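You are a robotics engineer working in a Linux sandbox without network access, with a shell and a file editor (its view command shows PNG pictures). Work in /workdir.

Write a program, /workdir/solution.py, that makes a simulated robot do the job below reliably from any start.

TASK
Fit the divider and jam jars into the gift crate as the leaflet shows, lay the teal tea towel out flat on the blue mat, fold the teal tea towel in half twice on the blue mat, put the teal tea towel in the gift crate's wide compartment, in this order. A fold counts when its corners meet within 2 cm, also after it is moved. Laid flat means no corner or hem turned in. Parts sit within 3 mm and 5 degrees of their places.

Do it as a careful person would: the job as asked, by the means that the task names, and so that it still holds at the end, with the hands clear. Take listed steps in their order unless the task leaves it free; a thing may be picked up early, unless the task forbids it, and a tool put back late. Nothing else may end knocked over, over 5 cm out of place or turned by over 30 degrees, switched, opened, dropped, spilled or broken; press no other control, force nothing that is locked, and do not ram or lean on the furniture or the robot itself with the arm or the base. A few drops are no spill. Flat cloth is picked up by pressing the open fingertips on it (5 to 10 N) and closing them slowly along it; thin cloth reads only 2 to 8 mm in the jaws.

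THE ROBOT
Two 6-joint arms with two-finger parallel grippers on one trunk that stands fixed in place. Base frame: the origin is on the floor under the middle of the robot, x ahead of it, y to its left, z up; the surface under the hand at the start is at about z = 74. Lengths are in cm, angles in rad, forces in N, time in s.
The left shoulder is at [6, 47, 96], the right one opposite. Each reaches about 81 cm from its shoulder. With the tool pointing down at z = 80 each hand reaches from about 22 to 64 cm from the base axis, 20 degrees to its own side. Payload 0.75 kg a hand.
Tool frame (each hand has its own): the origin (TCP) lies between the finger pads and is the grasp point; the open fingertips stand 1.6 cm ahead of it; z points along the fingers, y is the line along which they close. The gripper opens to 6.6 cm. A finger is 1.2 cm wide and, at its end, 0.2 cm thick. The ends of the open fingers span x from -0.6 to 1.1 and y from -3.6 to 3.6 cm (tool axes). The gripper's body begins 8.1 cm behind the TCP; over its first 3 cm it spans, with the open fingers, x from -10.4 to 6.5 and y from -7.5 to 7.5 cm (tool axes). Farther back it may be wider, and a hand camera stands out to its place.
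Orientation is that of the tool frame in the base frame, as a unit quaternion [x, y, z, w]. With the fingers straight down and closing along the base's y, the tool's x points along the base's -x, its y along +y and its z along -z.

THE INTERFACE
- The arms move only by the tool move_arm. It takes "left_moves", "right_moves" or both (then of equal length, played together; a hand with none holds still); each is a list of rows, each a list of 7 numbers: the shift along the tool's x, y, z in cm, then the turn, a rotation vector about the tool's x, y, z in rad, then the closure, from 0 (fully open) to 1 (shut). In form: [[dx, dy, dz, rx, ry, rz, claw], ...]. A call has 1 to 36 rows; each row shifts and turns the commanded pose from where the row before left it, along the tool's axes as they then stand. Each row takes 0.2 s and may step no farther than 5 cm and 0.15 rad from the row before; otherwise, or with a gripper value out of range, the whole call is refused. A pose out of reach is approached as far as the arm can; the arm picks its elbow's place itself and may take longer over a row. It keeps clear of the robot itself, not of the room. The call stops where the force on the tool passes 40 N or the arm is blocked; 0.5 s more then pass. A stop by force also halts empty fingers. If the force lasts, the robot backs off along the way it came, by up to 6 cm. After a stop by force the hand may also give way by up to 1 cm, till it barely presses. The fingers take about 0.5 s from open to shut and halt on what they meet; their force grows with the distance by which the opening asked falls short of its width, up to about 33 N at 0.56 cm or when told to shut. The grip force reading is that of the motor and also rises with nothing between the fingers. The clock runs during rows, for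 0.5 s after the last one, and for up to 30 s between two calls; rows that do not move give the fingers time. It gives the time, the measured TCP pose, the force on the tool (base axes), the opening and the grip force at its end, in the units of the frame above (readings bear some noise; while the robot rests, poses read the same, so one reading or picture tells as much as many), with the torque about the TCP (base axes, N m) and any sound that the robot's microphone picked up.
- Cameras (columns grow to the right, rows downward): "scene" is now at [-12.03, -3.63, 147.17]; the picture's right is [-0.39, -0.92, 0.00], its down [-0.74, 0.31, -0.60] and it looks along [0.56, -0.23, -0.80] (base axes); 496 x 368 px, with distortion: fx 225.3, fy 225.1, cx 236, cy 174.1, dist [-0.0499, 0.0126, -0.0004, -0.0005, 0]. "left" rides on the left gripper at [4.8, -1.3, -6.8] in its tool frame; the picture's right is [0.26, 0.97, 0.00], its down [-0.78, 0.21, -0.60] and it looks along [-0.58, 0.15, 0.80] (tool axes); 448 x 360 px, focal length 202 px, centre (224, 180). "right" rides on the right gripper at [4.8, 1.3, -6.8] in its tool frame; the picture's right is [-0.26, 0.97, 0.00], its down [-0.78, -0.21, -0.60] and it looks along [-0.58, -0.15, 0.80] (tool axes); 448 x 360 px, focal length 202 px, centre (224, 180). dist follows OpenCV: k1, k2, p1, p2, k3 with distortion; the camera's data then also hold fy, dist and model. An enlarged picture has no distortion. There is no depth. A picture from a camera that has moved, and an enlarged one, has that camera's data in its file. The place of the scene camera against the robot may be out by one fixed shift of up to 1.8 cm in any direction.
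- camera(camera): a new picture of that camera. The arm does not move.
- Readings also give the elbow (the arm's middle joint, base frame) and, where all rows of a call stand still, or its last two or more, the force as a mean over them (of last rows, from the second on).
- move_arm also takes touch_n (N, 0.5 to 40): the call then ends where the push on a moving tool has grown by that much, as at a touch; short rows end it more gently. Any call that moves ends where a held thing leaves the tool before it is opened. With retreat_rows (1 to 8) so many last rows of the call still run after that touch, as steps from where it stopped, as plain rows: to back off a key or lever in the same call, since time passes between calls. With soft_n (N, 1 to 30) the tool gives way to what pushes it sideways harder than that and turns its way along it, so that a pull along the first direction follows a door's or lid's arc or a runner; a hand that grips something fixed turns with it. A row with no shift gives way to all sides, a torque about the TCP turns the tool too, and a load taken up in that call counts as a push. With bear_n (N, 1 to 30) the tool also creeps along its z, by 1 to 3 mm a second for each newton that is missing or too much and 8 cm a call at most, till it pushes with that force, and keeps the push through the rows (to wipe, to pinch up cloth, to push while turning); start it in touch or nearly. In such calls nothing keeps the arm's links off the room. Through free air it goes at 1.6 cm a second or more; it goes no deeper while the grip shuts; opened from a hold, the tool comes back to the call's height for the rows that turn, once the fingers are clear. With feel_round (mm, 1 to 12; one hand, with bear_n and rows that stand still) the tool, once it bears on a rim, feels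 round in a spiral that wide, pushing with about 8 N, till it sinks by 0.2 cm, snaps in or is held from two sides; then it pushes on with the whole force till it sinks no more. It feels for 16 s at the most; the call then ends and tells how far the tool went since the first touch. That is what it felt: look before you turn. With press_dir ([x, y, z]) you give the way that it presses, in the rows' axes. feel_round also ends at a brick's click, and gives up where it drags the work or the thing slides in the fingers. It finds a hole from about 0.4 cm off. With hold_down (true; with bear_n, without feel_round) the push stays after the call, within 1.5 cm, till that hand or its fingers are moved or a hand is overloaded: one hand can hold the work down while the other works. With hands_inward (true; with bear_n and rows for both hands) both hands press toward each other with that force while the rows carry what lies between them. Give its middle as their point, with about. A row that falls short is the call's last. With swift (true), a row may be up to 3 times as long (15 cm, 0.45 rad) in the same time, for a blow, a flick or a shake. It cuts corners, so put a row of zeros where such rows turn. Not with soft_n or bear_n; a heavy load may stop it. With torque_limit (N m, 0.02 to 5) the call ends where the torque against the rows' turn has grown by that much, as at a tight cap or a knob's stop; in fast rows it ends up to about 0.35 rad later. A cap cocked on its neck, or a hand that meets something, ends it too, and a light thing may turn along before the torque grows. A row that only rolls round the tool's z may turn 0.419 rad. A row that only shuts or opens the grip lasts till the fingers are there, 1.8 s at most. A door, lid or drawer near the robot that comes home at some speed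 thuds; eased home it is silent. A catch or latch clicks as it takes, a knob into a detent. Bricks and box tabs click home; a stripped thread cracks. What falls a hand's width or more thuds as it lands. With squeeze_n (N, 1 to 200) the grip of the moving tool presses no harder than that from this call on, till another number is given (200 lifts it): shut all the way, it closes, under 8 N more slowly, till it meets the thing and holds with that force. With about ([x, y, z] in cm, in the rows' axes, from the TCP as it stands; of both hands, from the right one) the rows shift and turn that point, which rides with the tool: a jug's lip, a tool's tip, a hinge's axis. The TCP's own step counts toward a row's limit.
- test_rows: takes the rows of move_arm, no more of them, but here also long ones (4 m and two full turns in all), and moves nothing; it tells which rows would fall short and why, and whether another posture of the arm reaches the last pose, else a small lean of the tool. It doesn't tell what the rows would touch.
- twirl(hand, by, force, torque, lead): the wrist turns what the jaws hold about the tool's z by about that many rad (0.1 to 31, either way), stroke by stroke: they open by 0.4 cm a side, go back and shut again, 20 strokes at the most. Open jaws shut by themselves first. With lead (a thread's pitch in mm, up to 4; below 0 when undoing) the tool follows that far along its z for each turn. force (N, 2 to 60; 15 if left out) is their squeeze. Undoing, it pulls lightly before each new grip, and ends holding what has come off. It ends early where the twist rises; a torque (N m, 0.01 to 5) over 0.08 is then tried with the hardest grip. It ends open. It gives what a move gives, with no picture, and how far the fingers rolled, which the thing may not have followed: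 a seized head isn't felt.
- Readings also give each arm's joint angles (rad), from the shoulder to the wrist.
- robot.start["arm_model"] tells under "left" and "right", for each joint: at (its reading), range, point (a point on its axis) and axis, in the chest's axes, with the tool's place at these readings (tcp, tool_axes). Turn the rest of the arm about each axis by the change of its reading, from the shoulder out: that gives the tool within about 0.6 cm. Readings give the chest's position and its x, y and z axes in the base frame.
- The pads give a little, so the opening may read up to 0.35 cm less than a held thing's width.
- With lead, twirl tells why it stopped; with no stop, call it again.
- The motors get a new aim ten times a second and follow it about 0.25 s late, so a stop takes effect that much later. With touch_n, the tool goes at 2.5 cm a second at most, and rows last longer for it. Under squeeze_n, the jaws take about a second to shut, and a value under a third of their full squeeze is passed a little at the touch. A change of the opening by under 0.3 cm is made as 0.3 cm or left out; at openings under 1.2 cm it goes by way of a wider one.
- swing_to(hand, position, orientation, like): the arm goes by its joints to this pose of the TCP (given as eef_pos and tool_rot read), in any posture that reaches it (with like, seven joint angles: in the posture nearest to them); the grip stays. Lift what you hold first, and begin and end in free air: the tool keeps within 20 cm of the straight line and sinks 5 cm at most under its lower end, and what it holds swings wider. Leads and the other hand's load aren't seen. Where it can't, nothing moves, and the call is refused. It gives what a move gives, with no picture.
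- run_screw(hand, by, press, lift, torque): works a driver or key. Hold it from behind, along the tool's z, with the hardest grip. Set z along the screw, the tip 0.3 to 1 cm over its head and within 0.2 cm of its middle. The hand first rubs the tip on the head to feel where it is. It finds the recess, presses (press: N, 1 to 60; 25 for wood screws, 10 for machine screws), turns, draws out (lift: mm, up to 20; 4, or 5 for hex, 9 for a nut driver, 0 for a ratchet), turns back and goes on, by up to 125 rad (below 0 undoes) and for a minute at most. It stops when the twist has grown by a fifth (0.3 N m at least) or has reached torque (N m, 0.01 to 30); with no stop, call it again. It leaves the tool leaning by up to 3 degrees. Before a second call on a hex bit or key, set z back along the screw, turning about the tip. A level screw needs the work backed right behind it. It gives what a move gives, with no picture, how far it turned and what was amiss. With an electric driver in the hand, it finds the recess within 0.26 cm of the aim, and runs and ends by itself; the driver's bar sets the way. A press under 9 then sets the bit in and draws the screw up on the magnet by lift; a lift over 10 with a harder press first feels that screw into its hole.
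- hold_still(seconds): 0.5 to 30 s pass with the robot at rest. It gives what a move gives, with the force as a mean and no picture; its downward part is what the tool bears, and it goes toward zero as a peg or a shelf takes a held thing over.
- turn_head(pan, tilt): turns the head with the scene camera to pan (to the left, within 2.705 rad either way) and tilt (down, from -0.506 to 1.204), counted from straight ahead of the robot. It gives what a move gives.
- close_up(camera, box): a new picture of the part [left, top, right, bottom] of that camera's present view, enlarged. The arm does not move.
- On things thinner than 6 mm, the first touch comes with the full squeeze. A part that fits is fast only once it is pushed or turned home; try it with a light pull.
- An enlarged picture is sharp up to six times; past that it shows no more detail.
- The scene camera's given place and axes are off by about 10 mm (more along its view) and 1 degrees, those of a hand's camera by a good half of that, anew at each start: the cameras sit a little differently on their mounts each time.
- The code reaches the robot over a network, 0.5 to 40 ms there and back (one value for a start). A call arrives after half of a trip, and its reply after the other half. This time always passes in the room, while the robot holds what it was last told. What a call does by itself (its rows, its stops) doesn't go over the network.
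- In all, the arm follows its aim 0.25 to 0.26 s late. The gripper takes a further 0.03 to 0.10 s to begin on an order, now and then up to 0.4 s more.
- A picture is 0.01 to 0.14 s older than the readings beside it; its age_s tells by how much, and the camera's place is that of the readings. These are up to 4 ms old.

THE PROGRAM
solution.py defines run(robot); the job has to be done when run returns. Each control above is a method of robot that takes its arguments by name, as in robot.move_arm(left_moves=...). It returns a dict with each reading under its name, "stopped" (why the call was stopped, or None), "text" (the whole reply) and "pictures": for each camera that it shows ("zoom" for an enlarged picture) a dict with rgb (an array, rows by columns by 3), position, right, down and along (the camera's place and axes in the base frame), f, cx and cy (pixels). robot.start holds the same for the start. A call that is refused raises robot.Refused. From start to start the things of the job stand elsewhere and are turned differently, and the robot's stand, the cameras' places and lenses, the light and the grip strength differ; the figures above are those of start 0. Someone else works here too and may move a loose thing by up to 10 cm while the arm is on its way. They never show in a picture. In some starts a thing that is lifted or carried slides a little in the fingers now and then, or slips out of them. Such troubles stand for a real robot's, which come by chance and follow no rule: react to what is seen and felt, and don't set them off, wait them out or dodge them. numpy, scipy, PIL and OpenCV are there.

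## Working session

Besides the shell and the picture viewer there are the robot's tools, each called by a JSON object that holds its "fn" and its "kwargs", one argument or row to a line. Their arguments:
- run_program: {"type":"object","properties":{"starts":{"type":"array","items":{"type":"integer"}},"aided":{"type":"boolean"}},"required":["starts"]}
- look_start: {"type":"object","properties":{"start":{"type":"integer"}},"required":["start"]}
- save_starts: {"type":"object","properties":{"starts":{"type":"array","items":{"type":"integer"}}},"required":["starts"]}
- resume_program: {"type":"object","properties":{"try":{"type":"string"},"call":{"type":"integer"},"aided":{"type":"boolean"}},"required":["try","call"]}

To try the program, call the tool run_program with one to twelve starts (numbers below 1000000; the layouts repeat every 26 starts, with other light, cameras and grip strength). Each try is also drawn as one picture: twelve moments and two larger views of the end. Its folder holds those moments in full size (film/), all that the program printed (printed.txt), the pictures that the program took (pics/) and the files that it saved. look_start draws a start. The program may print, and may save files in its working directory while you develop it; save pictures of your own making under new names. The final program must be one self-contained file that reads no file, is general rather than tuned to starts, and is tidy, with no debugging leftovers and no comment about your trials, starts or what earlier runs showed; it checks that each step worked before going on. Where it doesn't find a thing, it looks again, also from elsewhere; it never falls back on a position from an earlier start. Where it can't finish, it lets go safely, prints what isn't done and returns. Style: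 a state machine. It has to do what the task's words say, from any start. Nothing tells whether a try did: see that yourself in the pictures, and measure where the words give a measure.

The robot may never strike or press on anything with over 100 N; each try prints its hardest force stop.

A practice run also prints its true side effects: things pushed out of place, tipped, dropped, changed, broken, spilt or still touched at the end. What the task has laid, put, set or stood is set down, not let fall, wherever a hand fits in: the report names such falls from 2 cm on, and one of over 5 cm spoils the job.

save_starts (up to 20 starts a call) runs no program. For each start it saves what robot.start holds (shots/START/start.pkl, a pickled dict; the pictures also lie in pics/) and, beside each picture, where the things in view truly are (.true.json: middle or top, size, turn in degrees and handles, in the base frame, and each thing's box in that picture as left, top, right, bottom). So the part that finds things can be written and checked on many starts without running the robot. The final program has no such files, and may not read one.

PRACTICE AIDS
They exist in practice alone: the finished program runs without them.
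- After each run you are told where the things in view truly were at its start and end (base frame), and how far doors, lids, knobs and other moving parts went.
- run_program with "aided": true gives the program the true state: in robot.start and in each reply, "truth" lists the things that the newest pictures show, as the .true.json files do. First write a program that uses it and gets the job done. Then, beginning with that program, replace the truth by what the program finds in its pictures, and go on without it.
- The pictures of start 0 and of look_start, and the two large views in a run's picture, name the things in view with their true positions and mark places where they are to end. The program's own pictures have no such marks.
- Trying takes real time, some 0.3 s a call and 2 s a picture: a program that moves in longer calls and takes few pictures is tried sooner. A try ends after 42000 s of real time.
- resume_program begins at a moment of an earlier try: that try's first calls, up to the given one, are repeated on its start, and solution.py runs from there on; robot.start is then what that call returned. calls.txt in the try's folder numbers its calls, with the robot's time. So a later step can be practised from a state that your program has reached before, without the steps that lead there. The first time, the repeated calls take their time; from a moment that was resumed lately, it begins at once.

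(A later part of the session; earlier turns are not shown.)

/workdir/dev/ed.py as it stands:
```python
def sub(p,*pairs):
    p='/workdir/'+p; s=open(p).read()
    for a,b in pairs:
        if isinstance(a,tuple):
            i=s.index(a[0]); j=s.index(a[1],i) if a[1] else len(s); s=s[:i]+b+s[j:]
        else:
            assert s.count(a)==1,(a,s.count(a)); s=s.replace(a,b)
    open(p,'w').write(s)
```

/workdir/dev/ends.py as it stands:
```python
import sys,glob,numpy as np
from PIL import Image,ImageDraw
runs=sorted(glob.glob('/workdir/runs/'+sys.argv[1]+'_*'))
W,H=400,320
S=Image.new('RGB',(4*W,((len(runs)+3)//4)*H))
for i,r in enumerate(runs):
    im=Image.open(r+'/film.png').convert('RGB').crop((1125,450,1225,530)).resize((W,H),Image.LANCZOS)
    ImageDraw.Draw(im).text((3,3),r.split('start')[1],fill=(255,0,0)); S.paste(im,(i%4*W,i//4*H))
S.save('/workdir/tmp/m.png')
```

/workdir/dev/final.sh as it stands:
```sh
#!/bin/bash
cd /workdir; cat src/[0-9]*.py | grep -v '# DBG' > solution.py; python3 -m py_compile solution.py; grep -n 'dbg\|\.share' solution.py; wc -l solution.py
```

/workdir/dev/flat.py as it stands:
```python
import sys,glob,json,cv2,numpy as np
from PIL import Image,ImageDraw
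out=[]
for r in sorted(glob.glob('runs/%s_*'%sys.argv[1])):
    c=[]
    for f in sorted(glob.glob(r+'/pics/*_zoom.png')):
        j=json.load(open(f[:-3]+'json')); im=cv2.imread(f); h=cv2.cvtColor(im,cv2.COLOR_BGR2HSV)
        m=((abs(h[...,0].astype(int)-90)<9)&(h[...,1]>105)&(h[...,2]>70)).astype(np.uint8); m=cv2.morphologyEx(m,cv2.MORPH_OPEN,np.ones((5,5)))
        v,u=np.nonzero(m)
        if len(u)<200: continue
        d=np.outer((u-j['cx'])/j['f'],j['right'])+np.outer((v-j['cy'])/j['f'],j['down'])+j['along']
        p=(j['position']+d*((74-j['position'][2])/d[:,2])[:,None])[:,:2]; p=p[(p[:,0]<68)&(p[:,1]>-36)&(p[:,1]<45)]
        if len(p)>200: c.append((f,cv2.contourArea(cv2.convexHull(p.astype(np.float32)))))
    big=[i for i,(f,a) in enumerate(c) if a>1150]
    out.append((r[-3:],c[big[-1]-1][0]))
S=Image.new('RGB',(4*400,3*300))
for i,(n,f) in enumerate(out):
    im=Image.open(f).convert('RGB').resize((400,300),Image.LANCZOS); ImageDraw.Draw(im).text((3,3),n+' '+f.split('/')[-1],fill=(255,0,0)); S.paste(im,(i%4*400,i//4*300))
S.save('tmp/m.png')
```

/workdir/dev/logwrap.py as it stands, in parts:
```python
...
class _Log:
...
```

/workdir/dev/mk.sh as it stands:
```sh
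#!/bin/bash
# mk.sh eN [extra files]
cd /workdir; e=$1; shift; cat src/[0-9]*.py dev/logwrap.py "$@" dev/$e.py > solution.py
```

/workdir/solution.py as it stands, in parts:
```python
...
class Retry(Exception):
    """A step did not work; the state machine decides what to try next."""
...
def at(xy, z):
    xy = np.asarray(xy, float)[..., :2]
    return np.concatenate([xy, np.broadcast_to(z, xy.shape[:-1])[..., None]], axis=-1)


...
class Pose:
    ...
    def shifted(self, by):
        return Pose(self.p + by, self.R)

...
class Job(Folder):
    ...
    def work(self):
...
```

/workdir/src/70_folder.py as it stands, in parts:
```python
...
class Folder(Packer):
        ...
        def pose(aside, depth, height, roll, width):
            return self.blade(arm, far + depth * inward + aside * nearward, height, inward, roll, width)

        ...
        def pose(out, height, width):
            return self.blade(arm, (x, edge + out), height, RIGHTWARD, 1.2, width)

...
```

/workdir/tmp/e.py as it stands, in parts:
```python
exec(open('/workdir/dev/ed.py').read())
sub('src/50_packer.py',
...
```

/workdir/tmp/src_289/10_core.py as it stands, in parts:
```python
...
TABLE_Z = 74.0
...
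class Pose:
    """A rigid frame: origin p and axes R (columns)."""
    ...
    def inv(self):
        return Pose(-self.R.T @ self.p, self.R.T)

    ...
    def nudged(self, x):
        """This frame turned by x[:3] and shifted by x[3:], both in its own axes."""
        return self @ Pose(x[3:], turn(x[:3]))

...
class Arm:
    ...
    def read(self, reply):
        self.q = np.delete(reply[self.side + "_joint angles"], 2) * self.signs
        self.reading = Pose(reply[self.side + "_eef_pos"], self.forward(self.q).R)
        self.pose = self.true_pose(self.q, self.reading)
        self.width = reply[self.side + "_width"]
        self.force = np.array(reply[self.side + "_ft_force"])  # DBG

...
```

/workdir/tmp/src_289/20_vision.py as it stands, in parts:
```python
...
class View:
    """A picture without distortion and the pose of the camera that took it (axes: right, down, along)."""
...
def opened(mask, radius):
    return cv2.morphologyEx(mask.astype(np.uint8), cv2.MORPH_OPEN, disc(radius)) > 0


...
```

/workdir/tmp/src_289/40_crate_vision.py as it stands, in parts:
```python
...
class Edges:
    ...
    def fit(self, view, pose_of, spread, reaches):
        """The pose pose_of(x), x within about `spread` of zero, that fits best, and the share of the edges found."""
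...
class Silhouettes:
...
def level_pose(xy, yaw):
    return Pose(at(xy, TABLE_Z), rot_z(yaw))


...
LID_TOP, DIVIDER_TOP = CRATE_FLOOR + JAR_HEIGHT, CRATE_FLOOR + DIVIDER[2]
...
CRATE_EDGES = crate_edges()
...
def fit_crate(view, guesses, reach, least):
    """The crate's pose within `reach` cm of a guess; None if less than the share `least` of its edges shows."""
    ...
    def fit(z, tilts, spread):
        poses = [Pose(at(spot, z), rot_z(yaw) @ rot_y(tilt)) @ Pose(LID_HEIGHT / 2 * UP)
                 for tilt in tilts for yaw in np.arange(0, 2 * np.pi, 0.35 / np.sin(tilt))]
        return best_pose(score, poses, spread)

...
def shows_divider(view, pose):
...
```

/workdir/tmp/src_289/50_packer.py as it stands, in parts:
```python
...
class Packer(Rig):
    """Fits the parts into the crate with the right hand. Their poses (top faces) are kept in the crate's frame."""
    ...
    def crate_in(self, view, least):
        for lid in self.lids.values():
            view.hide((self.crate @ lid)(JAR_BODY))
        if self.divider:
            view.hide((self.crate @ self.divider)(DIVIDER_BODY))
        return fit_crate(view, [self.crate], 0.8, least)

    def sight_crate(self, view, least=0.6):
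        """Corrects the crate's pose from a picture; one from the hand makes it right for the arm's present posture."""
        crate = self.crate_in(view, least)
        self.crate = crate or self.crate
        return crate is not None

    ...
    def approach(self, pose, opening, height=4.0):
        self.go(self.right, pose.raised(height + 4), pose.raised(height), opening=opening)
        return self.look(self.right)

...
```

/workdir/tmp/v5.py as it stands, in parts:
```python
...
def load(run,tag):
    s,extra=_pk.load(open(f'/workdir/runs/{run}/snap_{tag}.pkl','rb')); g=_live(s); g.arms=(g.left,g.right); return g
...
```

```bash
cd /workdir && sed -n '1,62p;86,181p;302,352p' src/40_crate_vision.py; sed -n 5,48p src/20_vision.py; sed -n '/def sight_crate/,/^$/p;/def survey_crate/,/^$/p;/def approach/,/^$/p;/def sight_divider/,/^    def /p;/def follow_crate/,/^$/p' src/50_packer.py; grep -n "sight_crate\|shows_divider" src/*.py; cat runs/293_start172/pics/062_right.json; python3 dev/ps.py 293_start172 3 1.1 056 058 062 066 068 087
```

```text
# ---------------------------------------------------------------- edge models

class Edges:
    """Points on a thing's edges, each with its tangent, the way to its inner side and the colour that side gains."""

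    def __init__(self, parts, channels=lambda rgb: rgb):
        self.points, self.tangents, self.normals, self.colours = (np.concatenate(c) for c in zip(*parts))
        self.channels = channels

    @staticmethod
    def line(a, b, normal, colour, count=45):
        return (np.linspace(a, b, count), *(np.tile(v, (count, 1)) for v in (unit(np.subtract(b, a)), normal, colour)))

    @staticmethod
    def arc(centre, radius, outward, colour, angles=np.arange(0, 2 * np.pi, np.pi / 12)):
        spokes = at(along(angles).T, 0)
        return centre + radius * spokes, np.cross(UP, spokes), outward * spokes, np.tile(colour, (len(angles), 1))

    def best_of(self, view, poses, gap):
        """The one of these poses at which the colours `gap` cm to either side of the edges differ the most."""
        image = self.channels(cv2.GaussianBlur(view.rgb, (0, 0), 1.0))
        inner, outer = (view.project(np.array([pose(self.points + d * self.normals) for pose in poses]))
                        for d in (gap, -gap))
        gain = np.sum((view.sample(image, inner) - view.sample(image, outer)) * self.colours, axis=-1)
        return poses[np.sum(np.tanh(gain / 50) * view.sees(inner) * view.sees(outer), axis=1).argmax()]

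    def match(self, view, pose, reach):
        """For the points in view: the strongest edge within `reach` pixels, the way across it, and its strength."""
        pixels = view.project(pose(self.points))
        tangent, normal = (view.project(pose(self.points + 0.05 * v)) - pixels for v in (self.tangents, self.normals))
        way = across(unit(tangent).T).T
        way *= np.sign(np.sum(way * normal, axis=1))[:, None]
        steps = np.arange(-reach - 1, reach + 1.01, 0.5)
        track = pixels[:, None] + steps[:, None] * way[:, None]
        profile = view.sample(self.channels(cv2.GaussianBlur(view.rgb, (0, 0), 0.7)), track)
        gain = np.einsum("nsc,nc->ns", profile[:, 2:] - profile[:, :-2], self.colours)
        best = np.clip((gain * np.exp(-0.5 * (steps[1:-1] / reach) ** 2)).argmax(axis=1), 1, len(steps) - 4)
        before, peak, after = (gain[np.arange(len(best)), best + k] for k in (-1, 0, 1))
        shift = steps[best + 1] + 0.25 * np.clip((after - before) / (2 * peak - before - after + 1e-9), -2, 2)
        seen = view.sees(track).all(axis=1) & (view.pose.inv()(pose(self.points))[:, 2] > 2)
        return self.points[seen], (pixels + shift[:, None] * way)[seen], way[seen], peak[seen]

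    def fit(self, view, pose_of, spread, reaches):
        """The pose pose_of(x), x within about `spread` of zero, that fits best, and the share of the edges found."""
        x = np.zeros(len(spread))
        for reach in reaches:
            points, pixels, way, strength = self.match(view, pose_of(x), reach)
            weight = (strength > 8) * reach / np.sqrt(10 + len(points) / 10)

            def errors(x):
                return np.sum((view.project(pose_of(x)(points)) - pixels) * way, axis=1)

            def misfit(x):
                e = errors(x) * 3 / reach
                return np.r_[2 * weight * np.sign(e) * np.sqrt(np.log1p(e * e)), x / spread]

            x = least_squares(misfit, x, x_scale=spread, max_nfev=10).x
        return pose_of(x), np.sum((weight > 0) & (np.abs(errors(x)) < 1)) / max(len(points), 0.1 * len(self.points))


def best_pose(score, poses, spread):
    """The pose with the highest score, within about `spread` (turn, shift) of one of these."""
    def refined(pose):
        simplex = np.r_[np.zeros((1, 6)), np.diag(spread)]
        return pose.nudged(minimize(lambda x: -score(pose.nudged(x)), simplex[0], method="Nelder-Mead",
                                    options={"initial_simplex": simplex, "maxfev": 200}).x)

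    return refined(max(map(refined, sorted(poses, key=score)[-8:]), key=score))


def level_pose(xy, yaw):
    return Pose(at(xy, TABLE_Z), rot_z(yaw))


def hue_of(rgb):
    """Hue (rad), saturation and value."""
    hue, saturation, value = np.moveaxis(cv2.cvtColor(rgb, cv2.COLOR_RGB2HSV), -1, 0)
    return np.radians(hue), saturation, value


def has_colour(rgb, hue, spread, saturation):
    h, s, v = hue_of(rgb)
    return (np.abs(wrap(h - np.radians(hue))) < np.radians(spread)) & (s > saturation) & (v > 50)


# ---------------------------------------------------------------- the crate

# In the crate's own frame x leads from the rack of jars to the wide compartment.
CRATE_HALF = np.array([14.75, 14.2])
CRATE_WALL, CRATE_FLOOR, CRATE_RIM = 0.7, 0.6, 4.2
RACK_TOP, RACK_EDGE = 2.6, -8.3
POCKET_RADIUS = 2.4
POCKETS = np.array([[-11.15, 5.3 * k] for k in range(-2, 3)])
SLOT_X, POST_TOP = -7.6, 3.8
WIDE_X, WIDE_HALF = 3.55, np.array([10.55, 13.5])
DIVIDER = np.array([1.2, 26.8, 4.8])
LID_RADIUS, LID_HEIGHT, JAR_HEIGHT = 2.06, 1.3, 6.8
LID_TOP, DIVIDER_TOP = CRATE_FLOOR + JAR_HEIGHT, CRATE_FLOOR + DIVIDER[2]
LYING_HEIGHT = CRATE_FLOOR + 2.2
WOOD, WOOD_AND_DIVIDER = (40, 19, 0.22), (27, 32, 0.22)
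DARK_WOOD = (14, 9, 0.4)
LID_COLOURS = {"red": lambda r, g, b: r - np.maximum(g, b) - 2 * np.abs(g - b),
               "yellow": lambda r, g, b: g - b - 1.5 * np.abs(r - g),
               "green": lambda r, g, b: g - np.maximum(r, b),
               "purple": lambda r, g, b: 2 * np.minimum(b - r, r - g),
               "pink": lambda r, g, b: 1.5 * (np.minimum(r, b) - g) - 4 * np.maximum(b - np.minimum(r + 5, 1.55 * g), 0)}
LID_PURITY = {"red": 0.35, "yellow": 0.15, "green": 0.18, "purple": 0.15, "pink": 0.08}


def likeness(rgb, colour):
    return np.maximum(LID_COLOURS[colour](*np.moveaxis(rgb, -1, 0)), -20)


def crate_edges():
    parts = [Edges.line([RACK_EDGE, -12, RACK_TOP], [RACK_EDGE, 12, RACK_TOP], [-1, 0, 0], (1, 1, 0))]
    parts += [Edges.arc(at(pocket, RACK_TOP), POCKET_RADIUS, 1, (1, 1, 0)) for pocket in POCKETS]
    for out in np.array([[1, 0], [0, 1], [-1, 0], [0, -1]]):
        for inset, side, colour in ((0, -1, (1, 1, -1)), (CRATE_WALL, 1, (1, 1, 0))):
            middle, half = out * (CRATE_HALF - inset), across(out) * (CRATE_HALF - 1.2)
            parts.append(Edges.line(at(middle - half, CRATE_RIM), at(middle + half, CRATE_RIM), at(side * out, 0), colour))
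    return Edges(parts)


CRATE_EDGES = crate_edges()


def guess_crate(view):
    """Rough poses that the crate may have, from the patch of wood that it makes; a filled rack can be missing from it."""
    pitch = 0.5
    points = plan_points((48.0, -10.0), (32, 70), pitch)
    top = view.sample(view.rgb, view.project(at(points, TABLE_Z + CRATE_RIM / 2)))
    for colour in (WOOD, WOOD_AND_DIVIDER):
        wood = closed(opened(has_colour(top, *colour), 1), 2)
        labels, count = ndimage.label(opened(ndimage.binary_fill_holes(wood), 1.2 / pitch))
        for k in range(count):
            middle, size, angle = cv2.minAreaRect(points[labels == k + 1].astype(np.float32))
            if 21 < min(size) and 25 < max(size) < 40:
                return [level_pose(middle, np.radians(angle + 90 * quarter)) @ Pose([x, 0, 0])
                        for quarter in range(4) for x in (0, -3.2)]
    return []


def fit_crate(view, guesses, reach, least):
    """The crate's pose within `reach` cm of a guess; None if less than the share `least` of its edges shows."""
    poses = [level_pose(xy, guess.yaw + a) for guess in guesses for a in np.linspace(-0.025, 0.025, 5) * reach ** 2
             for xy in plan_points(guess.p[:2], (reach, reach), reach / 4).reshape(-1, 2)]
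    crate = CRATE_EDGES.best_of(view, poses, 0.1 + reach / 8)

    def pose_of(x):
        return view.pose.nudged(x[3:]) @ view.pose.inv() @ crate.nudged(np.r_[0, 0, x[2], x[:2], 0])

    pose, share = CRATE_EDGES.fit(view, pose_of, np.array([0.3, 0.3, 0.02] + [0.003] * 3 + [0.12] * 3), (4, 3, 2, 2))
    fit_crate.share = share  # DBG
    return pose if share > least else None


def shows_divider(view, pose):
    pixels = view.project(pose(np.linspace([0, -12.5, 0], [0, 12.5, 0], 50)))
    face = view.sample(cv2.GaussianBlur(view.rgb, (0, 0), 1.0), pixels[:, None])
    hue, saturation, _ = hue_of(face)
    seen = view.sees(pixels)
    shows_divider.dbg = np.degrees(wrap(hue[seen, 0])), saturation[seen, 0]  # DBG
    return np.sum(seen & (np.abs(wrap(hue[:, 0] - 0.2)) < 0.25) & (saturation[:, 0] > 0.12)) > max(0.7 * seen.sum(), 10)


def find_divider(view, crate, height=DIVIDER_TOP):
    """The divider where it stands on its edge in or near the crate, with its top at this height."""
    points = plan_points(crate.p[:2], (28, 28), 0.25)
    top = view.sample(view.rgb, view.project(at(points, TABLE_Z + height)))
    labels, count = ndimage.label(opened(has_colour(top, *DARK_WOOD), 1))
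    if not count:
        return None
    patch = points[labels == np.argmax(np.bincount(labels.ravel())[1:]) + 1]
    middle, yaw = patch.mean(axis=0), heading(np.linalg.eigh(np.cov(patch.T))[1][:, 0])
    yaw = crate.yaw + wrap(2 * (yaw - crate.yaw)) / 2
    middle = middle + unit((crate.p - view.pose.p)[:2])
    poses = [level_pose(middle, yaw + a) @ Pose([x, y, height]) for x in np.arange(-2.4, 2.5, 0.2)
             for y in np.arange(-3, 3.1, 0.5) for a in np.linspace(-0.2, 0.2, 17)]
    eye, parts = poses[len(poses) // 2].inv()(view.pose.p), []
    for side in (-1, 1):
        x, y = side * DIVIDER[:2] / 2
        face_shows = side * (eye[0] - x) > 0
        parts += [Edges.line([x, -0.98 * y, 0], [x, 0.98 * y, 0], [-side, 0, 0], (0.6, 0.6, 0.6) if face_shows else (1, -2, 1)),
                  Edges.line([-0.3, y, 0], [0.3, y, 0], [0, -side, 0], (1, -2, 1), 4)]
    edges = Edges(parts)
    pose, share = edges.fit(view, edges.best_of(view, poses, 0.2).nudged, np.array([1e-3, 1e-3, 0.02, 0.3, 0.5, 0.03]),
                            (4, 3, 2, 2))
    find_divider.share = share  # DBG
    return pose if share > 0.4 and shows_divider(view, pose) else None


def locate_divider(views, crate):
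    """The divider on the floor, on the rack or on the slots' posts, wherever two views agree best on its place."""

    def discord(pair):
        if not all(pair):
            return 1.2
        x, y, _ = np.abs(pair[0].inv()(pair[1].p))
        _, off_middle, height = np.abs(crate.inv()(pair[0].p))
        return x + 0.1 * min(y, 2) + 0.3 * min(off_middle, 2) + 0.07 * (height - DIVIDER_TOP)

    pairs = [[find_divider(view, crate, foot + DIVIDER[2]) for view in views] for foot in (CRATE_FLOOR, RACK_TOP, POST_TOP)]
    dbg('divider at', [[d and np.r_[crate.inv()(d.p), wrap(d.yaw - crate.yaw)] for d in pair] for pair in pairs])  # DBG
    first, second = min(pairs, key=discord)
    return first or second


class View:
    """A picture without distortion and the pose of the camera that took it (axes: right, down, along)."""

    def __init__(self, picture, pose=None):
        self.rgb = picture["rgb"].astype(np.float32)
        self.f, self.centre = picture["f"], np.array([picture["cx"], picture["cy"]], float)
        axes = np.array([picture["right"], picture["down"], picture["along"]], float).T
        self.given = Pose(picture["position"], Rotation.from_matrix(axes).as_matrix())
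        self.pose = pose or self.given
        self.clear = np.ones(self.rgb.shape[:2], np.float32)

    def project(self, points, pose=None):
        p = (pose or self.pose).inv()(points)
        return self.centre + self.f * p[..., :2] / np.maximum(p[..., 2:], 0.1)

    def rays(self, pixels):
        """Directions in the camera's own axes."""
        p = (np.asarray(pixels, float) - self.centre) / self.f
        return np.concatenate([p, np.ones_like(p[..., :1])], axis=-1)

    def onto(self, pixels, z=TABLE_Z, pose=None):
        """Where these pixels lie on the level plane at height z."""
        pose = pose or self.pose
        d = self.rays(pixels) @ pose.R.T
        return pose.p[:2] + d[..., :2] * (z - pose.p[2]) / np.minimum(d[..., 2:], -0.02)

    def sample(self, image, pixels):
        pixels = np.asarray(pixels, np.float32)
        flat = pixels.reshape(-1, pixels.shape[-2] if pixels.ndim > 2 else 1, 2)
        values = cv2.remap(image, flat[..., 0], flat[..., 1], cv2.INTER_LINEAR)
        return values.reshape(pixels.shape[:-1] + image.shape[2:])

    def hide(self, points):
        """Marks as hidden what the convex body with these corners covers."""
        depth = self.pose.inv()(points)[:, 2] - 0.5
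        cuts = [a + (b - a) * da / (da - db) for a, da in zip(points, depth) for b, db in zip(points, depth) if da > 0 > db]
        if depth.max() > 0:
            corners = self.project(np.array([*points[depth > 0], *cuts]))
            cv2.fillConvexPoly(self.clear, cv2.convexHull(corners.astype(np.int32)), 0)

    def sees(self, pixels):
        return self.sample(self.clear, pixels) > 0.99


    def survey_crate(self):
        """Finds the crate and its parts; what the head cannot make out is looked for from the hand."""
        self.park(self.right)
        guesses = self.search(guess_crate, np.array([48, -20]), (28, 55))
        if self.crate:
            guesses = [guess for guess in guesses if abs(wrap(guess.yaw - self.crate.yaw)) < np.pi / 4] + [self.crate]
        if not guesses:
            raise Retry("the crate is not in view")
        view = self.survey(guesses[0].p[:2], (23, 23), (TABLE_Z, TABLE_Z + LID_TOP))
        crate = fit_crate(view, guesses, 1.6, 0.35) or fit_crate(self.look_over(self.right, guesses[0].p[:2]), guesses, 1.6, 0.35)
        if crate is None:
            raise Retry("the crate could not be made out")
        lids, divider = find_lids(view, crate), crate @ self.divider if self.divider_fitted else None
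        if divider is None or len(lids) < len(POCKETS):
            other = self.look_over(self.right, crate.p[:2])
            dbg('crate', 'second look' if divider else 'two views', list(lids), keep=(view, crate, other))  # DBG
            unmoved = {colour: crate @ lid for colour, lid in self.lids.items()
                       if any(shows_lid(picture, colour, crate @ lid) for picture in (view, other))}
            lids, divider = reconciled(lids, unmoved, find_lids(other, crate)), divider or locate_divider((view, other), crate)
        self.crate, self.divider = crate, divider and between_walls(crate.inv() @ divider)
        self.lids = {colour: crate.inv() @ lid for colour, lid in lids.items()}
        if not self.sight_crate(view, 0.8) and not self.sight_crate(self.look_over(self.right, crate.p[:2]), 0.7):
            self.crate = None
            raise Retry("the crate could not be made out")
        self.lids = {colour: self.crate.inv() @ lid for colour, lid in lids.items()}

    def sight_crate(self, view, least=0.6):
        """Corrects the crate's pose from a picture; one from the hand makes it right for the arm's present posture."""
        crate = self.crate_in(view, least)
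        self.crate = crate or self.crate
        return crate is not None

    def follow_crate(self):
        """Looks from the head, past the arm and what it holds, whether the crate has been shifted, and where to."""
        xy, yaw = self.crate.p[:2], self.crate.yaw
        view = self.survey(xy, (28, 28))
        places = plan_points(xy, (11, 11), 0.5).reshape(-1, 2)
        guesses = [CRATE_EDGES.best_of(view, [level_pose(place, yaw + a) for place in places], 0.35)
                   for a in np.linspace(-0.15, 0.15, 7)]
        crate = fit_crate(view, guesses, 1.0, 0.4)
        if crate and dist(crate.p[:2], xy) > 0.6:
            self.crate = crate

    def sight_divider(self):
        """Finds the divider, which may have toppled. If it stands level, the finer fit to its edges is kept."""
        views = self.look_round(self.crate([SLOT_X / 2, 0, 0])[:2], 25)
        for view, lid in itertools.product(views, self.lids.values()):
            view.hide((self.crate @ lid)(JAR_BODY))
        divider = locate_toppled_divider(views, self.crate)
        dbg_div(self, divider, views)  # DBG
        if divider is None:
            raise Retry("the divider is not in view")
        divider = self.crate.inv() @ divider
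        if abs(roll_of(divider)) < 0.3:
            divider = divider @ Pose(-DIVIDER[2] / 2 * UP, rot_y(-roll_of(divider))) @ Pose(DIVIDER[2] / 2 * UP)
        if not self.divider or divider.tilt > 0.08 or dist(divider.p[::2], self.divider.p[::2]) > 1.2:
            self.divider = between_walls(divider)

    def place_of(self, colour):
    def approach(self, pose, opening, height=4.0):
        self.go(self.right, pose.raised(height + 4), pose.raised(height), opening=opening)
        return self.look(self.right)

src/40_crate_vision.py:302:def shows_divider(view, pose):
src/40_crate_vision.py:307:    shows_divider.dbg = np.degrees(wrap(hue[seen, 0])), saturation[seen, 0]  # DBG
src/40_crate_vision.py:334:    return pose if share > 0.4 and shows_divider(view, pose) else None
src/50_packer.py:83:        if not self.sight_crate(view, 0.8) and not self.sight_crate(self.look_over(self.right, crate.p[:2]), 0.7):
src/50_packer.py:95:    def sight_crate(self, view, least=0.6):
src/50_packer.py:277:            if self.sight_crate(self.look(self.right), 0.5):
src/50_packer.py:334:        if not shows_divider(view, self.crate @ self.divider) or not self.sight_crate(view):
src/50_packer.py:389:        if not self.sight_crate(self.approach(self.crate @ place @ grasp, 5.8)):
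src/50_packer.py:493:        self.sight_crate(self.approach(self.crate @ hold @ grasp, 6.2, 8.5))
{"position": [40.5, -39.06, 91.5], "right": [0.4417, 0.8972, 0.0002], "down": [0.6939, -0.3417, 0.6338], "along": [0.5688, -0.2798, -0.7735], "f": 202.1, "cx": 224.0, "cy": 180.0, "age_s": 0.04}
```

View /workdir/tmp/m.png

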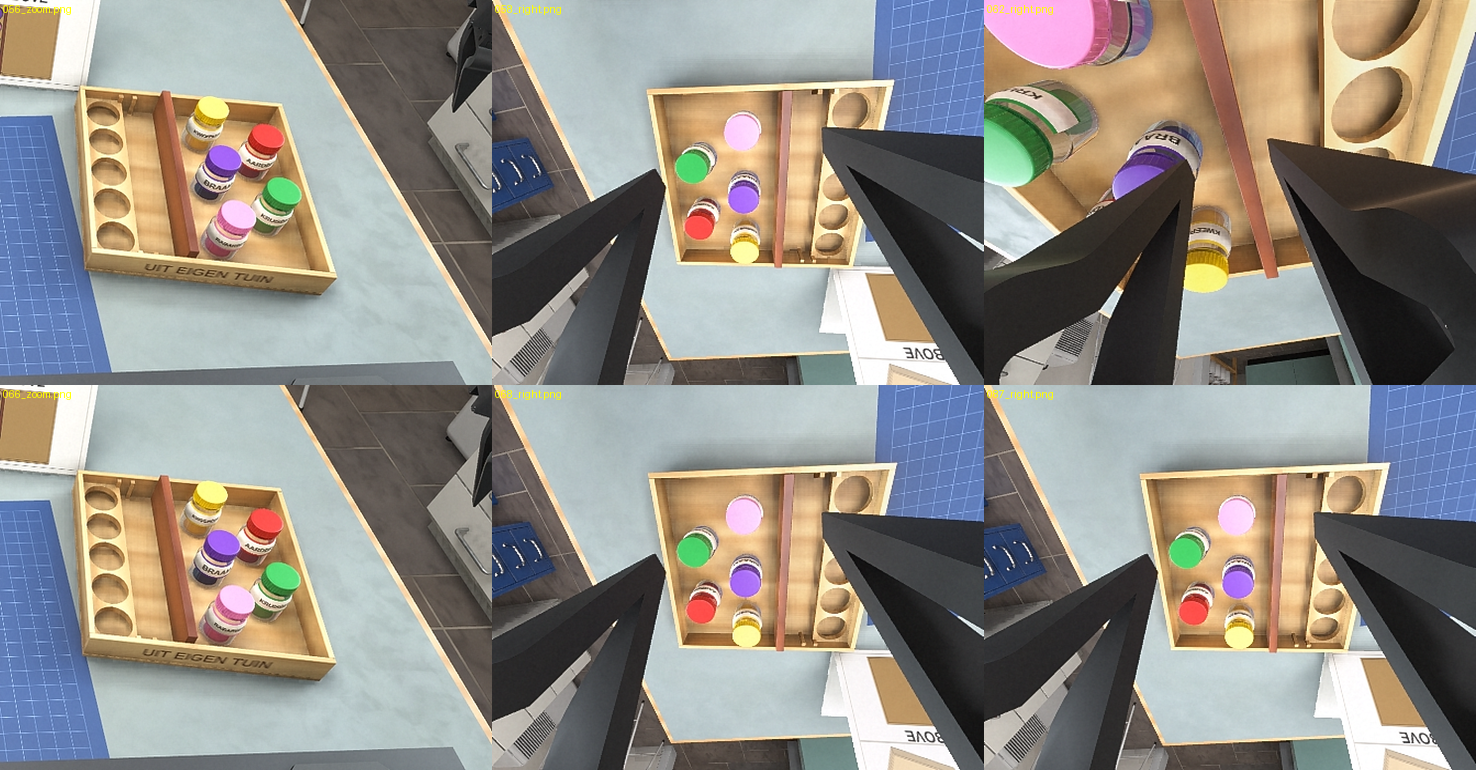

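```bash
cd /workdir && sed -n '/def crate_in/,/^$/p' src/50_packer.py; cat > tmp/o172.py <<'E'
import glob,json,sys
from PIL import Image
src=''.join(open(f).read() for f in sorted(glob.glob('/workdir/src/[0-9]*.py')))
def dbg(*a,**k): pass
exec(src)
C=level_pose((46.6,-44.2),np.radians(-99)); D=C.inv()@Pose([47.0,-41.7,TABLE_Z+DIVIDER_TOP],C.R)
for f in sorted(glob.glob('/workdir/runs/293_start172/pics/*_right.json')):
    j=json.load(open(f))
    if int(f[-14:-11])<55 or j['position'][2]>93: continue
    j['rgb']=np.array(Image.open(f[:-4]+'png').convert('RGB')); v=View(j)
    v.clear=(1-cv2.dilate(opened(v.rgb.max(2)<70,3).astype(np.uint8),np.ones((7,7)))).astype(np.float32)
    c=fit_crate(v,[C],1.6,0); s1=fit_crate.share
    for _ in range(3): c,s=CRATE_EDGES.fit(v,lambda x:v.pose.nudged(x)@v.pose.inv()@c,np.array([.02]*3+[.5]*3),(8,4,3,2,2))
    ok=shows_divider(v,c@D); h,sa=shows_divider.dbg
    print(f[-14:-11],'share %.2f %.2f'%(s1,s),ok,'hue',np.percentile(h,[0,25,50,75,100]).round(0),'sat',np.percentile(sa,[0,50,100]).round(2),'cam in div',((c@D).inv()(v.pose.p)).round(2))
    if int(f[-14:-11])>125: break
E
timeout 60 python3 tmp/o172.py; sed -n '/def take(/,/^$/p' src/50_packer.py; sed -n 384,400p src/50_packer.py
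```

```text
    def crate_in(self, view, least):
        for lid in self.lids.values():
            view.hide((self.crate @ lid)(JAR_BODY))
        if self.divider:
            view.hide((self.crate @ self.divider)(DIVIDER_BODY))
        return fit_crate(view, [self.crate], 0.8, least)

062 share 0.46 0.85 True hue [11. 13. 16. 16. 18.] sat [0.43 0.53 0.6 ] cam in div [-0.98 -6.24 11.9 ]
082 share 0.49 0.84 True hue [11. 13. 15. 16. 18.] sat [0.43 0.53 0.61] cam in div [-0.9  -6.45 12.14]
101 share 0.61 0.84 True hue [12. 13. 15. 16. 18.] sat [0.43 0.53 0.6 ] cam in div [-0.81 -6.53 12.13]
119 share 0.51 0.84 True hue [11. 13. 16. 16. 18.] sat [0.42 0.53 0.6 ] cam in div [-0.79 -6.37 12.03]
138 share 0.57 0.85 True hue [12. 13. 16. 16. 18.] sat [0.42 0.53 0.61] cam in div [-0.79 -6.34 11.94]
    def take(self, part, grasp, width):
        """Grips the part whose top face is at this pose."""
        arm = self.right
        self.go(arm, (part @ grasp).raised(1.2), step=1.2)
        self.go(arm, part @ grasp, step=0.6)
        self.grip([arm], 0)
        dbg('take', arm.width, arm.pose.p - arm.goal.p)  # DBG
        if abs(arm.width - width) > 0.35:
            self.let_go(width + 1.2)
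            raise Retry("the grip missed")
        self.held, self.origin = arm.pose.inv() @ part, self.crate.inv() @ part

        return seated

    def fit_jar(self, colour):
        place, lid = self.place_of(colour), self.lids[colour]
        grasp = self.grasp_for([pose.raised(h) for pose in (lid, place) for h in (0, JAR_LIFT)], np.arange(-3, 4) * np.pi / 16)
        if not self.sight_crate(self.approach(self.crate @ place @ grasp, 5.8)):
            raise Retry("the crate is not where it was")
        lid = standing_lid(self.approach(self.crate @ lid @ grasp, 5.8), colour, self.crate @ lid, 0.9, 0.05)
        if lid is None:
            raise Retry(f"the {colour} jar is not where it was")
        self.take(lid, grasp, JAR_WIDTH)
        del self.lids[colour]
        offset = self.lid_offset(self.look(self.right), colour)
        self.lift(CARRY_TOP)
        self.carry(place.raised(JAR_LIFT), step=2.5)
        self.follow_slide(colour, offset)
        if not any(self.insert_jar(colour, place.shifted(at(xy, 0)), offset) for xy in POCKET_SEARCH):
```

```bash
cd /workdir && python3 - <<'E'
exec(open('/workdir/dev/ed.py').read())
sub('src/50_packer.py',("if not shows_divider(view, self.crate @ self.divider) or not self.sight_crate(view):","if not self.sight_crate(view) or not shows_divider(view, self.crate @ self.divider):"))
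E
cat > dev/fq.py <<'E'
class T(Job):
    once=1
    def take_standing_divider(s,grasp):
        view=s.approach(s.crate@s.divider@grasp,3.2,5.5); c=s.crate
        print('before',shows_divider(view,c@s.divider),'crate',s.sight_crate(view),round(fit_crate.share,2),'after',shows_divider(view,s.crate@s.divider),'shift',(c@s.divider).inv()((s.crate@s.divider).p).round(2),'div',s.divider.p.round(2))
        w=fit_crate(view,[c],1.6,0); print('wide',round(fit_crate.share,2),shows_divider(view,w@s.divider),(c@s.divider).inv()((w@s.divider).p).round(2))
        raise Retry('end')
def run(robot):
    T(_Log(robot)).work()
E
bash dev/mk.sh fq dev/tw.py; python3 -m py_compile solution.py
```

```text
(no output)
```

{"fn": "resume_program", "kwargs": {
  "try": "293_start172",
  "call": 1
}}

```text
start 172: the program ran to its end; ended at 83 s after 52 calls; force stops 0; side effects: none; picture: runs/294_start172/film.png
truly, at the start (base frame, cm): crate divider middle [47.0, -41.7, 77.0], turned -99.0 degrees; strawberry jam jar middle [49.7, -54.1, 78.0], turned -99.0 degrees; quince jam jar middle [54.9, -48.3, 78.0], turned -99.0 degrees; gooseberry jam jar middle [40.8, -52.7, 78.0], turned -99.0 degrees; rhubarb jam jar middle [37.5, -45.7, 78.0], turned -99.0 degrees; blackberry jam jar middle [46.2, -47.0, 78.0], turned -99.0 degrees; teal tea towel middle [42.2, 23.7, 75.5], its own corners [[54.1, 9.9, 74.1], [63.2, 24.4, 74.1], [23.0, 20.7, 74.1], [32.5, 12.0, 74.1]], 37% lying open; blue mat top [40.0, -2.0, 74.0], turned -90.0 degrees; gift crate's wide compartment top [46.1, -47.7, 74.6], turned -99.0 degrees; gift crate middle [46.6, -44.2, 76.1], turned -99.0 degrees
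truly, at the end (base frame, cm): crate divider middle [47.0, -41.7, 77.0], turned -99.0 degrees; strawberry jam jar middle [49.7, -54.1, 78.0], turned -99.0 degrees; quince jam jar middle [54.9, -48.3, 78.0], turned -99.0 degrees; gooseberry jam jar middle [40.8, -52.7, 78.0], turned -99.0 degrees; rhubarb jam jar middle [37.5, -45.7, 78.0], turned -99.0 degrees; blackberry jam jar middle [46.2, -47.0, 78.0], turned -99.0 degrees; teal tea towel middle [42.2, 23.7, 75.5], its own corners [[54.1, 9.9, 74.1], [63.2, 24.4, 74.1], [23.0, 20.7, 74.1], [32.5, 12.0, 74.1]], 37% lying open; blue mat top [40.0, -2.0, 74.0], turned -90.0 degrees; gift crate's wide compartment top [46.1, -47.7, 74.6], turned -99.0 degrees; gift crate middle [46.6, -44.2, 76.1], turned -99.0 degrees; jam gift leaflet middle [78.0, -14.6, 87.3], turned -99.0 degrees
before True crate False 0.52 after False shift [0. 0. 0.] div [-2.51 -0.03  5.43]
wide 0.92 False [-0.22  1.96 -0.04]
place_divider: end
```

```bash
cd /workdir && bash dev/final.sh; diff solution.py tmp/solution_289.py; python3 -m py_compile solution.py
```

```text
2427 solution.py
1327c1327
<         if not self.sight_crate(view) or not shows_divider(view, self.crate @ self.divider):
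---
>         if not shows_divider(view, self.crate @ self.divider) or not self.sight_crate(view):
```

```bash
cd /workdir && python3 - <<'E'
exec(open('/workdir/dev/ed.py').read())
sub('src/50_packer.py',("if not self.sight_crate(view) or not shows_divider(view, self.crate @ self.divider):","if not shows_divider(view, self.crate @ self.divider) or not self.sight_crate(view):"),
("        return fit_crate(view, [self.crate], 0.8, least)\n","""        farther = [self.crate.shifted(at(xy, 0)) for xy in itertools.product((-1.6, 0, 1.6), repeat=2)]
        return fit_crate(view, [self.crate], 0.8, least) or fit_crate(view, farther, 0.8, max(least, 0.72))
"""),
("    def crate_in(self, view, least):\n",'    def crate_in(self, view, least):\n        """The crate where it is expected or, if it shows clearly there, a little farther off."""\n'))
E
cat > tmp/o172b.py <<'E'
import time
exec(open('/workdir/tmp/o172.py').read().split("    ok=shows")[0]+'''
    v.pose=C@c.inv()@v.pose
    for e in ((0.2,-2),(0.2,2.3),(1.5,1),(0,0.3),(6,3)):
        g=Packer.__new__(Packer); g.lids={}; g.divider=D; g.crate=C@Pose([*e,0]); t=time.time(); k=v.clear.copy(); r=g.crate_in(v,0.6); v.clear=k
        print(f[-14:-11],e,r and C.inv()(r.p).round(2),'%.2f %.1fs'%(fit_crate.share,time.time()-t))
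    if int(f[-14:-11])>70: break
''')
E
timeout 50 python3 tmp/o172b.py; grep -n "crate_in(" src/*.py; bash dev/final.sh; diff solution.py tmp/solution_289.py; python3 -m py_compile solution.py
```

```text
062 (0.2, -2) [ 0.  0. -0.] 0.85 0.5s
062 (0.2, 2.3) [ 0.  0. -0.] 0.86 0.4s
062 (1.5, 1) [ 0. -0.  0.] 0.84 0.4s
062 (0, 0.3) [ 0. -0.  0.] 0.87 0.1s
062 (6, 3) None 0.40 0.4s
082 (0.2, -2) [ 0. -0.  0.] 0.85 0.4s
082 (0.2, 2.3) [-0.  0.  0.] 0.86 0.4s
082 (1.5, 1) [-0.  0. -0.] 0.84 0.4s
082 (0, 0.3) [ 0. -0.  0.] 0.85 0.1s
082 (6, 3) None 0.40 0.4s
src/50_packer.py:88:    def crate_in(self, view, least):
src/50_packer.py:99:        crate = self.crate_in(view, least)
src/50_packer.py:376:        if not self.crate_in(view, 0.25) and not self.crate_in(self.survey(self.crate.p[:2], (23, 23)), 0.3):
2429 solution.py
1095d1094
<         """The crate where it is expected or, if it shows clearly there, a little farther off."""
1100,1101c1099
<         farther = [self.crate.shifted(at(xy, 0)) for xy in itertools.product((-1.6, 0, 1.6), repeat=2)]
<         return fit_crate(view, [self.crate], 0.8, least) or fit_crate(view, farther, 0.8, max(least, 0.72))
---
>         return fit_crate(view, [self.crate], 0.8, least)
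```

{"fn": "run_program", "kwargs": {
  "starts": [172,174,175,176,177,178]
}}

```text
start 172: the program ran to its end; ended at 775 s after 421 calls; force stops 0; side effects: none; picture: runs/295_start172/film.png
truly, at the start (base frame, cm): crate divider middle [47.0, -41.7, 77.0], turned -99.0 degrees; strawberry jam jar middle [49.7, -54.1, 78.0], turned -99.0 degrees; quince jam jar middle [54.9, -48.3, 78.0], turned -99.0 degrees; gooseberry jam jar middle [40.8, -52.7, 78.0], turned -99.0 degrees; rhubarb jam jar middle [37.5, -45.7, 78.0], turned -99.0 degrees; blackberry jam jar middle [46.2, -47.0, 78.0], turned -99.0 degrees; teal tea towel middle [42.2, 23.7, 75.5], its own corners [[54.1, 9.9, 74.1], [63.2, 24.4, 74.1], [23.0, 20.7, 74.1], [32.5, 12.0, 74.1]], 37% lying open; blue mat top [40.0, -2.0, 74.0], turned -90.0 degrees; gift crate's wide compartment top [46.1, -47.7, 74.6], turned -99.0 degrees; gift crate middle [46.6, -44.2, 76.1], turned -99.0 degrees
truly, at the end (base frame, cm): crate divider middle [47.6, -36.6, 77.0], turned -98.0 degrees; strawberry jam jar middle [37.8, -31.6, 78.0], turned -98.0 degrees; quince jam jar middle [43.0, -32.3, 78.0], turned -99.0 degrees; gooseberry jam jar middle [48.3, -32.9, 78.0], turned -98.0 degrees; rhubarb jam jar middle [53.5, -33.8, 78.0], turned -98.0 degrees; blackberry jam jar middle [58.6, -34.6, 78.0], turned -98.0 degrees; teal tea towel middle [44.2, -2.0, 74.4], its own corners [[51.2, 21.2, 74.1], [34.2, 18.5, 74.1], [33.5, -26.1, 74.1], [56.2, -23.2, 74.8]], 76% lying open; blue mat top [40.0, -2.0, 74.0], turned -90.0 degrees; gift crate's wide compartment top [46.1, -47.6, 74.6], turned -98.0 degrees; gift crate middle [46.6, -44.0, 76.1], turned -98.0 degrees
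smooth: the towel is out of reach
smooth: the towel is out of reach
smooth: the towel is out of reach
smooth: the towel is out of reach
smooth: the towel is out of reach
Not done: lay the towel out flat, fold the towel, fold the towel again, put the towel in the crate

start 174: the program ran to its end; ended at 511 s after 304 calls; force stops 0; side effects: none; picture: runs/295_start174/film.png
truly, at the start (base frame, cm): crate divider middle [49.2, -42.7, 77.0], turned -95.0 degrees; strawberry jam jar middle [52.7, -54.8, 78.0], turned -95.0 degrees; quince jam jar middle [57.5, -48.7, 78.0], turned -95.0 degrees; gooseberry jam jar middle [43.7, -54.1, 78.0], turned -95.0 degrees; rhubarb jam jar middle [40.0, -47.3, 78.0], turned -95.0 degrees; blackberry jam jar middle [48.8, -48.0, 78.0], turned -95.0 degrees; teal tea towel middle [46.9, 21.2, 75.5], its own corners [[58.9, 7.4, 74.1], [67.8, 22.0, 74.1], [27.6, 18.2, 74.1], [37.3, 9.4, 74.1]], 37% lying open; blue mat top [45.0, -7.0, 74.0], turned -90.0 degrees; gift crate's wide compartment top [48.7, -48.8, 74.6], turned -95.0 degrees; gift crate middle [49.0, -45.2, 76.1], turned -95.0 degrees
truly, at the end (base frame, cm): crate divider middle [49.7, -37.5, 77.0], turned -95.0 degrees; strawberry jam jar middle [39.6, -33.1, 78.0], turned -95.0 degrees; quince jam jar middle [44.9, -33.3, 78.0], turned -95.0 degrees; gooseberry jam jar middle [50.2, -33.9, 78.0], turned -95.0 degrees; rhubarb jam jar middle [55.5, -34.3, 78.0], turned -95.0 degrees; blackberry jam jar middle [60.8, -34.7, 78.0], turned -95.0 degrees; teal tea towel middle [49.1, -49.1, 75.0], its own corners [[58.8, -57.7, 75.2], [59.6, -57.5, 75.0], [59.4, -57.3, 74.8], [59.7, -57.2, 74.7]], 26% lying open; blue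 mat top [45.0, -7.0, 74.0], turned -90.0 degrees; gift crate's wide compartment top [48.8, -48.6, 74.6], turned -95.0 degrees; gift crate middle [49.1, -45.0, 76.1], turned -95.0 degrees
Done.

start 175: the program ran to its end; ended at 623 s after 346 calls; force stops 0; side effects: none; picture: runs/295_start175/film.png
truly, at the start (base frame, cm): crate divider middle [48.2, -49.8, 77.0], turned 139.0 degrees; strawberry jam jar middle [36.3, -45.6, 78.0], turned 139.0 degrees; quince jam jar middle [38.4, -53.1, 78.0], turned 139.0 degrees; gooseberry jam jar middle [42.2, -38.7, 78.0], turned 139.0 degrees; rhubarb jam jar middle [49.9, -39.7, 78.0], turned 139.0 degrees; blackberry jam jar middle [44.2, -46.4, 78.0], turned 139.0 degrees; teal tea towel middle [44.9, 22.9, 75.5], its own corners [[51.4, 5.9, 74.1], [64.9, 16.4, 74.1], [25.8, 26.8, 74.1], [31.7, 15.2, 74.1]], 37% lying open; blue mat top [45.0, -7.0, 74.0], turned -90.0 degrees; gift crate's wide compartment top [43.6, -45.9, 74.6], turned 139.0 degrees; gift crate middle [46.3, -48.2, 76.1], turned 139.0 degrees
truly, at the end (base frame, cm): crate divider middle [52.4, -53.4, 77.0], turned 139.0 degrees; strawberry jam jar middle [61.9, -47.7, 78.0], turned 139.0 degrees; quince jam jar middle [58.5, -51.9, 78.0], turned 139.0 degrees; gooseberry jam jar middle [55.0, -55.9, 78.0], turned 139.0 degrees; rhubarb jam jar middle [51.5, -59.7, 78.0], turned 140.0 degrees; blackberry jam jar middle [48.1, -64.0, 78.0], turned 139.0 degrees; teal tea towel middle [54.0, -3.6, 74.5], its own corners [[48.5, 22.6, 74.1], [51.5, 11.1, 74.3], [61.5, -27.4, 76.2], [36.7, -21.0, 74.8]], 63% lying open; blue mat top [45.0, -7.0, 74.0], turned -90.0 degrees; gift crate's wide compartment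 top [43.8, -46.2, 74.6], turned 139.0 degrees; gift crate middle [46.5, -48.5, 76.1], turned 139.0 degrees
Not done: lay the towel out flat, fold the towel, fold the towel again, put the towel in the crate

start 176: the program ran to its end; ended at 507 s after 290 calls; force stops 0; side effects: none; picture: runs/295_start176/film.png
truly, at the start (base frame, cm): crate divider middle [46.2, -43.5, 77.0], turned -104.0 degrees; strawberry jam jar middle [47.7, -56.0, 78.0], turned -104.0 degrees; quince jam jar middle [53.4, -50.8, 78.0], turned -104.0 degrees; gooseberry jam jar middle [39.0, -53.8, 78.0], turned -104.0 degrees; rhubarb jam jar middle [36.4, -46.5, 78.0], turned -104.0 degrees; blackberry jam jar middle [44.9, -48.6, 78.0], turned -104.0 degrees; teal tea towel middle [41.5, 23.2, 75.5], its own corners [[53.9, 9.8, 74.1], [62.4, 24.6, 74.1], [22.3, 19.5, 74.1], [32.1, 11.0, 74.1]], 37% lying open; blue mat top [40.0, -7.0, 74.0], turned -90.0 degrees; gift crate's wide compartment top [44.7, -49.4, 74.6], turned -104.0 degrees; gift crate middle [45.6, -45.9, 76.1], turned -104.0 degrees; jam gift leaflet middle [75.1, -12.6, 87.3], turned -90.0 degrees
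truly, at the end (base frame, cm): crate divider middle [47.4, -38.5, 77.0], turned -104.0 degrees; strawberry jam jar middle [38.1, -32.4, 78.0], turned -105.0 degrees; quince jam jar middle [43.2, -33.7, 78.0], turned -104.0 degrees; gooseberry jam jar middle [48.4, -35.1, 78.0], turned -104.0 degrees; rhubarb jam jar middle [53.6, -36.4, 78.0], turned -104.0 degrees; blackberry jam jar middle [58.7, -37.7, 78.0], turned -104.0 degrees; teal tea towel middle [46.0, -51.1, 75.7], its own corners [[54.7, -59.8, 75.1], [55.4, -59.7, 75.0], [55.1, -60.0, 74.8], [55.1, -59.8, 74.7]], 23% lying open; blue mat top [40.0, -7.0, 74.0], turned -90.0 degrees; gift crate's wide compartment top [44.8, -49.3, 74.6], turned -104.0 degrees; gift crate middle [45.6, -45.8, 76.1], turned -104.0 degrees
Done.

start 177: the program ran to its end; ended at 574 s after 343 calls; force stops 0; side effects: none; picture: runs/295_start177/film.png
truly, at the start (base frame, cm): crate divider middle [43.0, -38.0, 77.0], turned -90.0 degrees; strawberry jam jar middle [47.5, -49.8, 78.0], turned -90.0 degrees; quince jam jar middle [51.8, -43.3, 78.0], turned -90.0 degrees; gooseberry jam jar middle [38.5, -49.8, 78.0], turned -90.0 degrees; rhubarb jam jar middle [34.2, -43.3, 78.0], turned -90.0 degrees; blackberry jam jar middle [43.0, -43.3, 78.0], turned -90.0 degrees; teal tea towel middle [45.4, 29.4, 75.5], its own corners [[58.3, 16.5, 74.1], [66.2, 31.7, 74.1], [26.4, 24.9, 74.1], [36.3, 16.7, 74.1]], 37% lying open; blue mat top [45.0, 3.0, 74.0], turned -90.0 degrees; gift crate's wide compartment top [43.0, -44.1, 74.6], turned -90.0 degrees; gift crate middle [43.0, -40.5, 76.1], turned -90.0 degrees; jam gift leaflet middle [77.1, -16.8, 87.3], turned -77.0 degrees
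truly, at the end (base frame, cm): crate divider middle [43.0, -32.7, 77.0], turned -90.0 degrees; strawberry jam jar middle [32.5, -29.1, 78.0], turned -90.0 degrees; quince jam jar middle [37.9, -28.9, 78.0], turned -90.0 degrees; gooseberry jam jar middle [43.2, -29.0, 78.0], turned -90.0 degrees; rhubarb jam jar middle [48.4, -29.1, 78.0], turned -90.0 degrees; blackberry jam jar middle [53.8, -29.2, 78.0], turned -90.0 degrees; teal tea towel middle [42.9, -44.3, 75.2], its own corners [[54.1, -51.0, 75.1], [54.4, -51.1, 74.9], [54.7, -50.3, 74.9], [54.7, -50.6, 74.7]], 25% lying open; blue mat top [45.0, 3.0, 74.0], turned -90.0 degrees; gift crate's wide compartment top [43.1, -43.8, 74.6], turned -90.0 degrees; gift crate middle [43.1, -40.2, 76.1], turned -90.0 degrees
place_jars: a part slipped out of the fingers
Done.

start 178: the program ran to its end; ended at 512 s after 292 calls; force stops 0; side effects: none; picture: runs/295_start178/film.png
truly, at the start (base frame, cm): crate divider middle [41.5, -48.3, 77.0], turned 91.0 degrees; strawberry jam jar middle [36.9, -36.6, 78.0], turned 91.0 degrees; quince jam jar middle [32.7, -43.1, 78.0], turned 91.0 degrees; gooseberry jam jar middle [45.9, -36.4, 78.0], turned 91.0 degrees; rhubarb jam jar middle [50.3, -42.9, 78.0], turned 91.0 degrees; blackberry jam jar middle [41.5, -43.0, 78.0], turned 91.0 degrees; teal tea towel middle [42.3, 21.4, 75.4], its own corners [[56.6, 10.0, 74.1], [62.8, 26.0, 74.1], [23.8, 15.1, 74.1], [35.0, 8.0, 74.1]], 37% lying open; blue mat top [45.0, -7.0, 74.0], turned -90.0 degrees; gift crate's wide compartment top [41.5, -42.2, 74.6], turned 91.0 degrees; gift crate middle [41.5, -45.8, 76.1], turned 91.0 degrees
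truly, at the end (base frame, cm): crate divider middle [41.5, -53.6, 77.0], turned 91.0 degrees; strawberry jam jar middle [52.3, -57.1, 78.0], turned 95.0 degrees; quince jam jar middle [47.0, -57.1, 78.0], turned 94.0 degrees; gooseberry jam jar middle [41.6, -57.1, 78.0], turned 91.0 degrees; rhubarb jam jar middle [36.3, -57.3, 78.0], turned 94.0 degrees; blackberry jam jar middle [31.1, -57.5, 78.0], turned 91.0 degrees; teal tea towel middle [41.4, -43.8, 75.5], its own corners [[52.3, -49.9, 75.1], [52.8, -49.6, 75.0], [52.8, -49.5, 74.8], [52.6, -49.6, 74.7]], 23% lying open; blue mat top [45.0, -7.0, 74.0], turned -90.0 degrees; gift crate's wide compartment top [41.4, -42.5, 74.6], turned 91.0 degrees; gift crate middle [41.5, -46.1, 76.1], turned 91.0 degrees
Done.
```

```bash
cd /workdir; cp solution.py tmp/solution_295.py; python3 dev/flat.py 295; cp tmp/m.png tmp/a.png; python3 dev/flat.py 293; cp tmp/m.png tmp/c.png; python3 dev/ends.py 295; cp tmp/m.png tmp/b.png; python3 dev/ends.py 293; python3 - <<'E'
from PIL import Image
I=[Image.open('/workdir/tmp/'+n+'.png') for n in 'abcm']
S=Image.new('RGB',(1600,sum(i.height for i in I))); y=0
for i in I: S.paste(i,(0,y)); y+=i.height
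S.save('/workdir/tmp/m2.png')
E
```

```text
Traceback (most recent call last):
  File "/workdir/dev/flat.py", line 15, in <module>
    out.append((r[-3:],c[big[-1]-1][0]))
                         ~~~^^^^
IndexError: list index out of range
```

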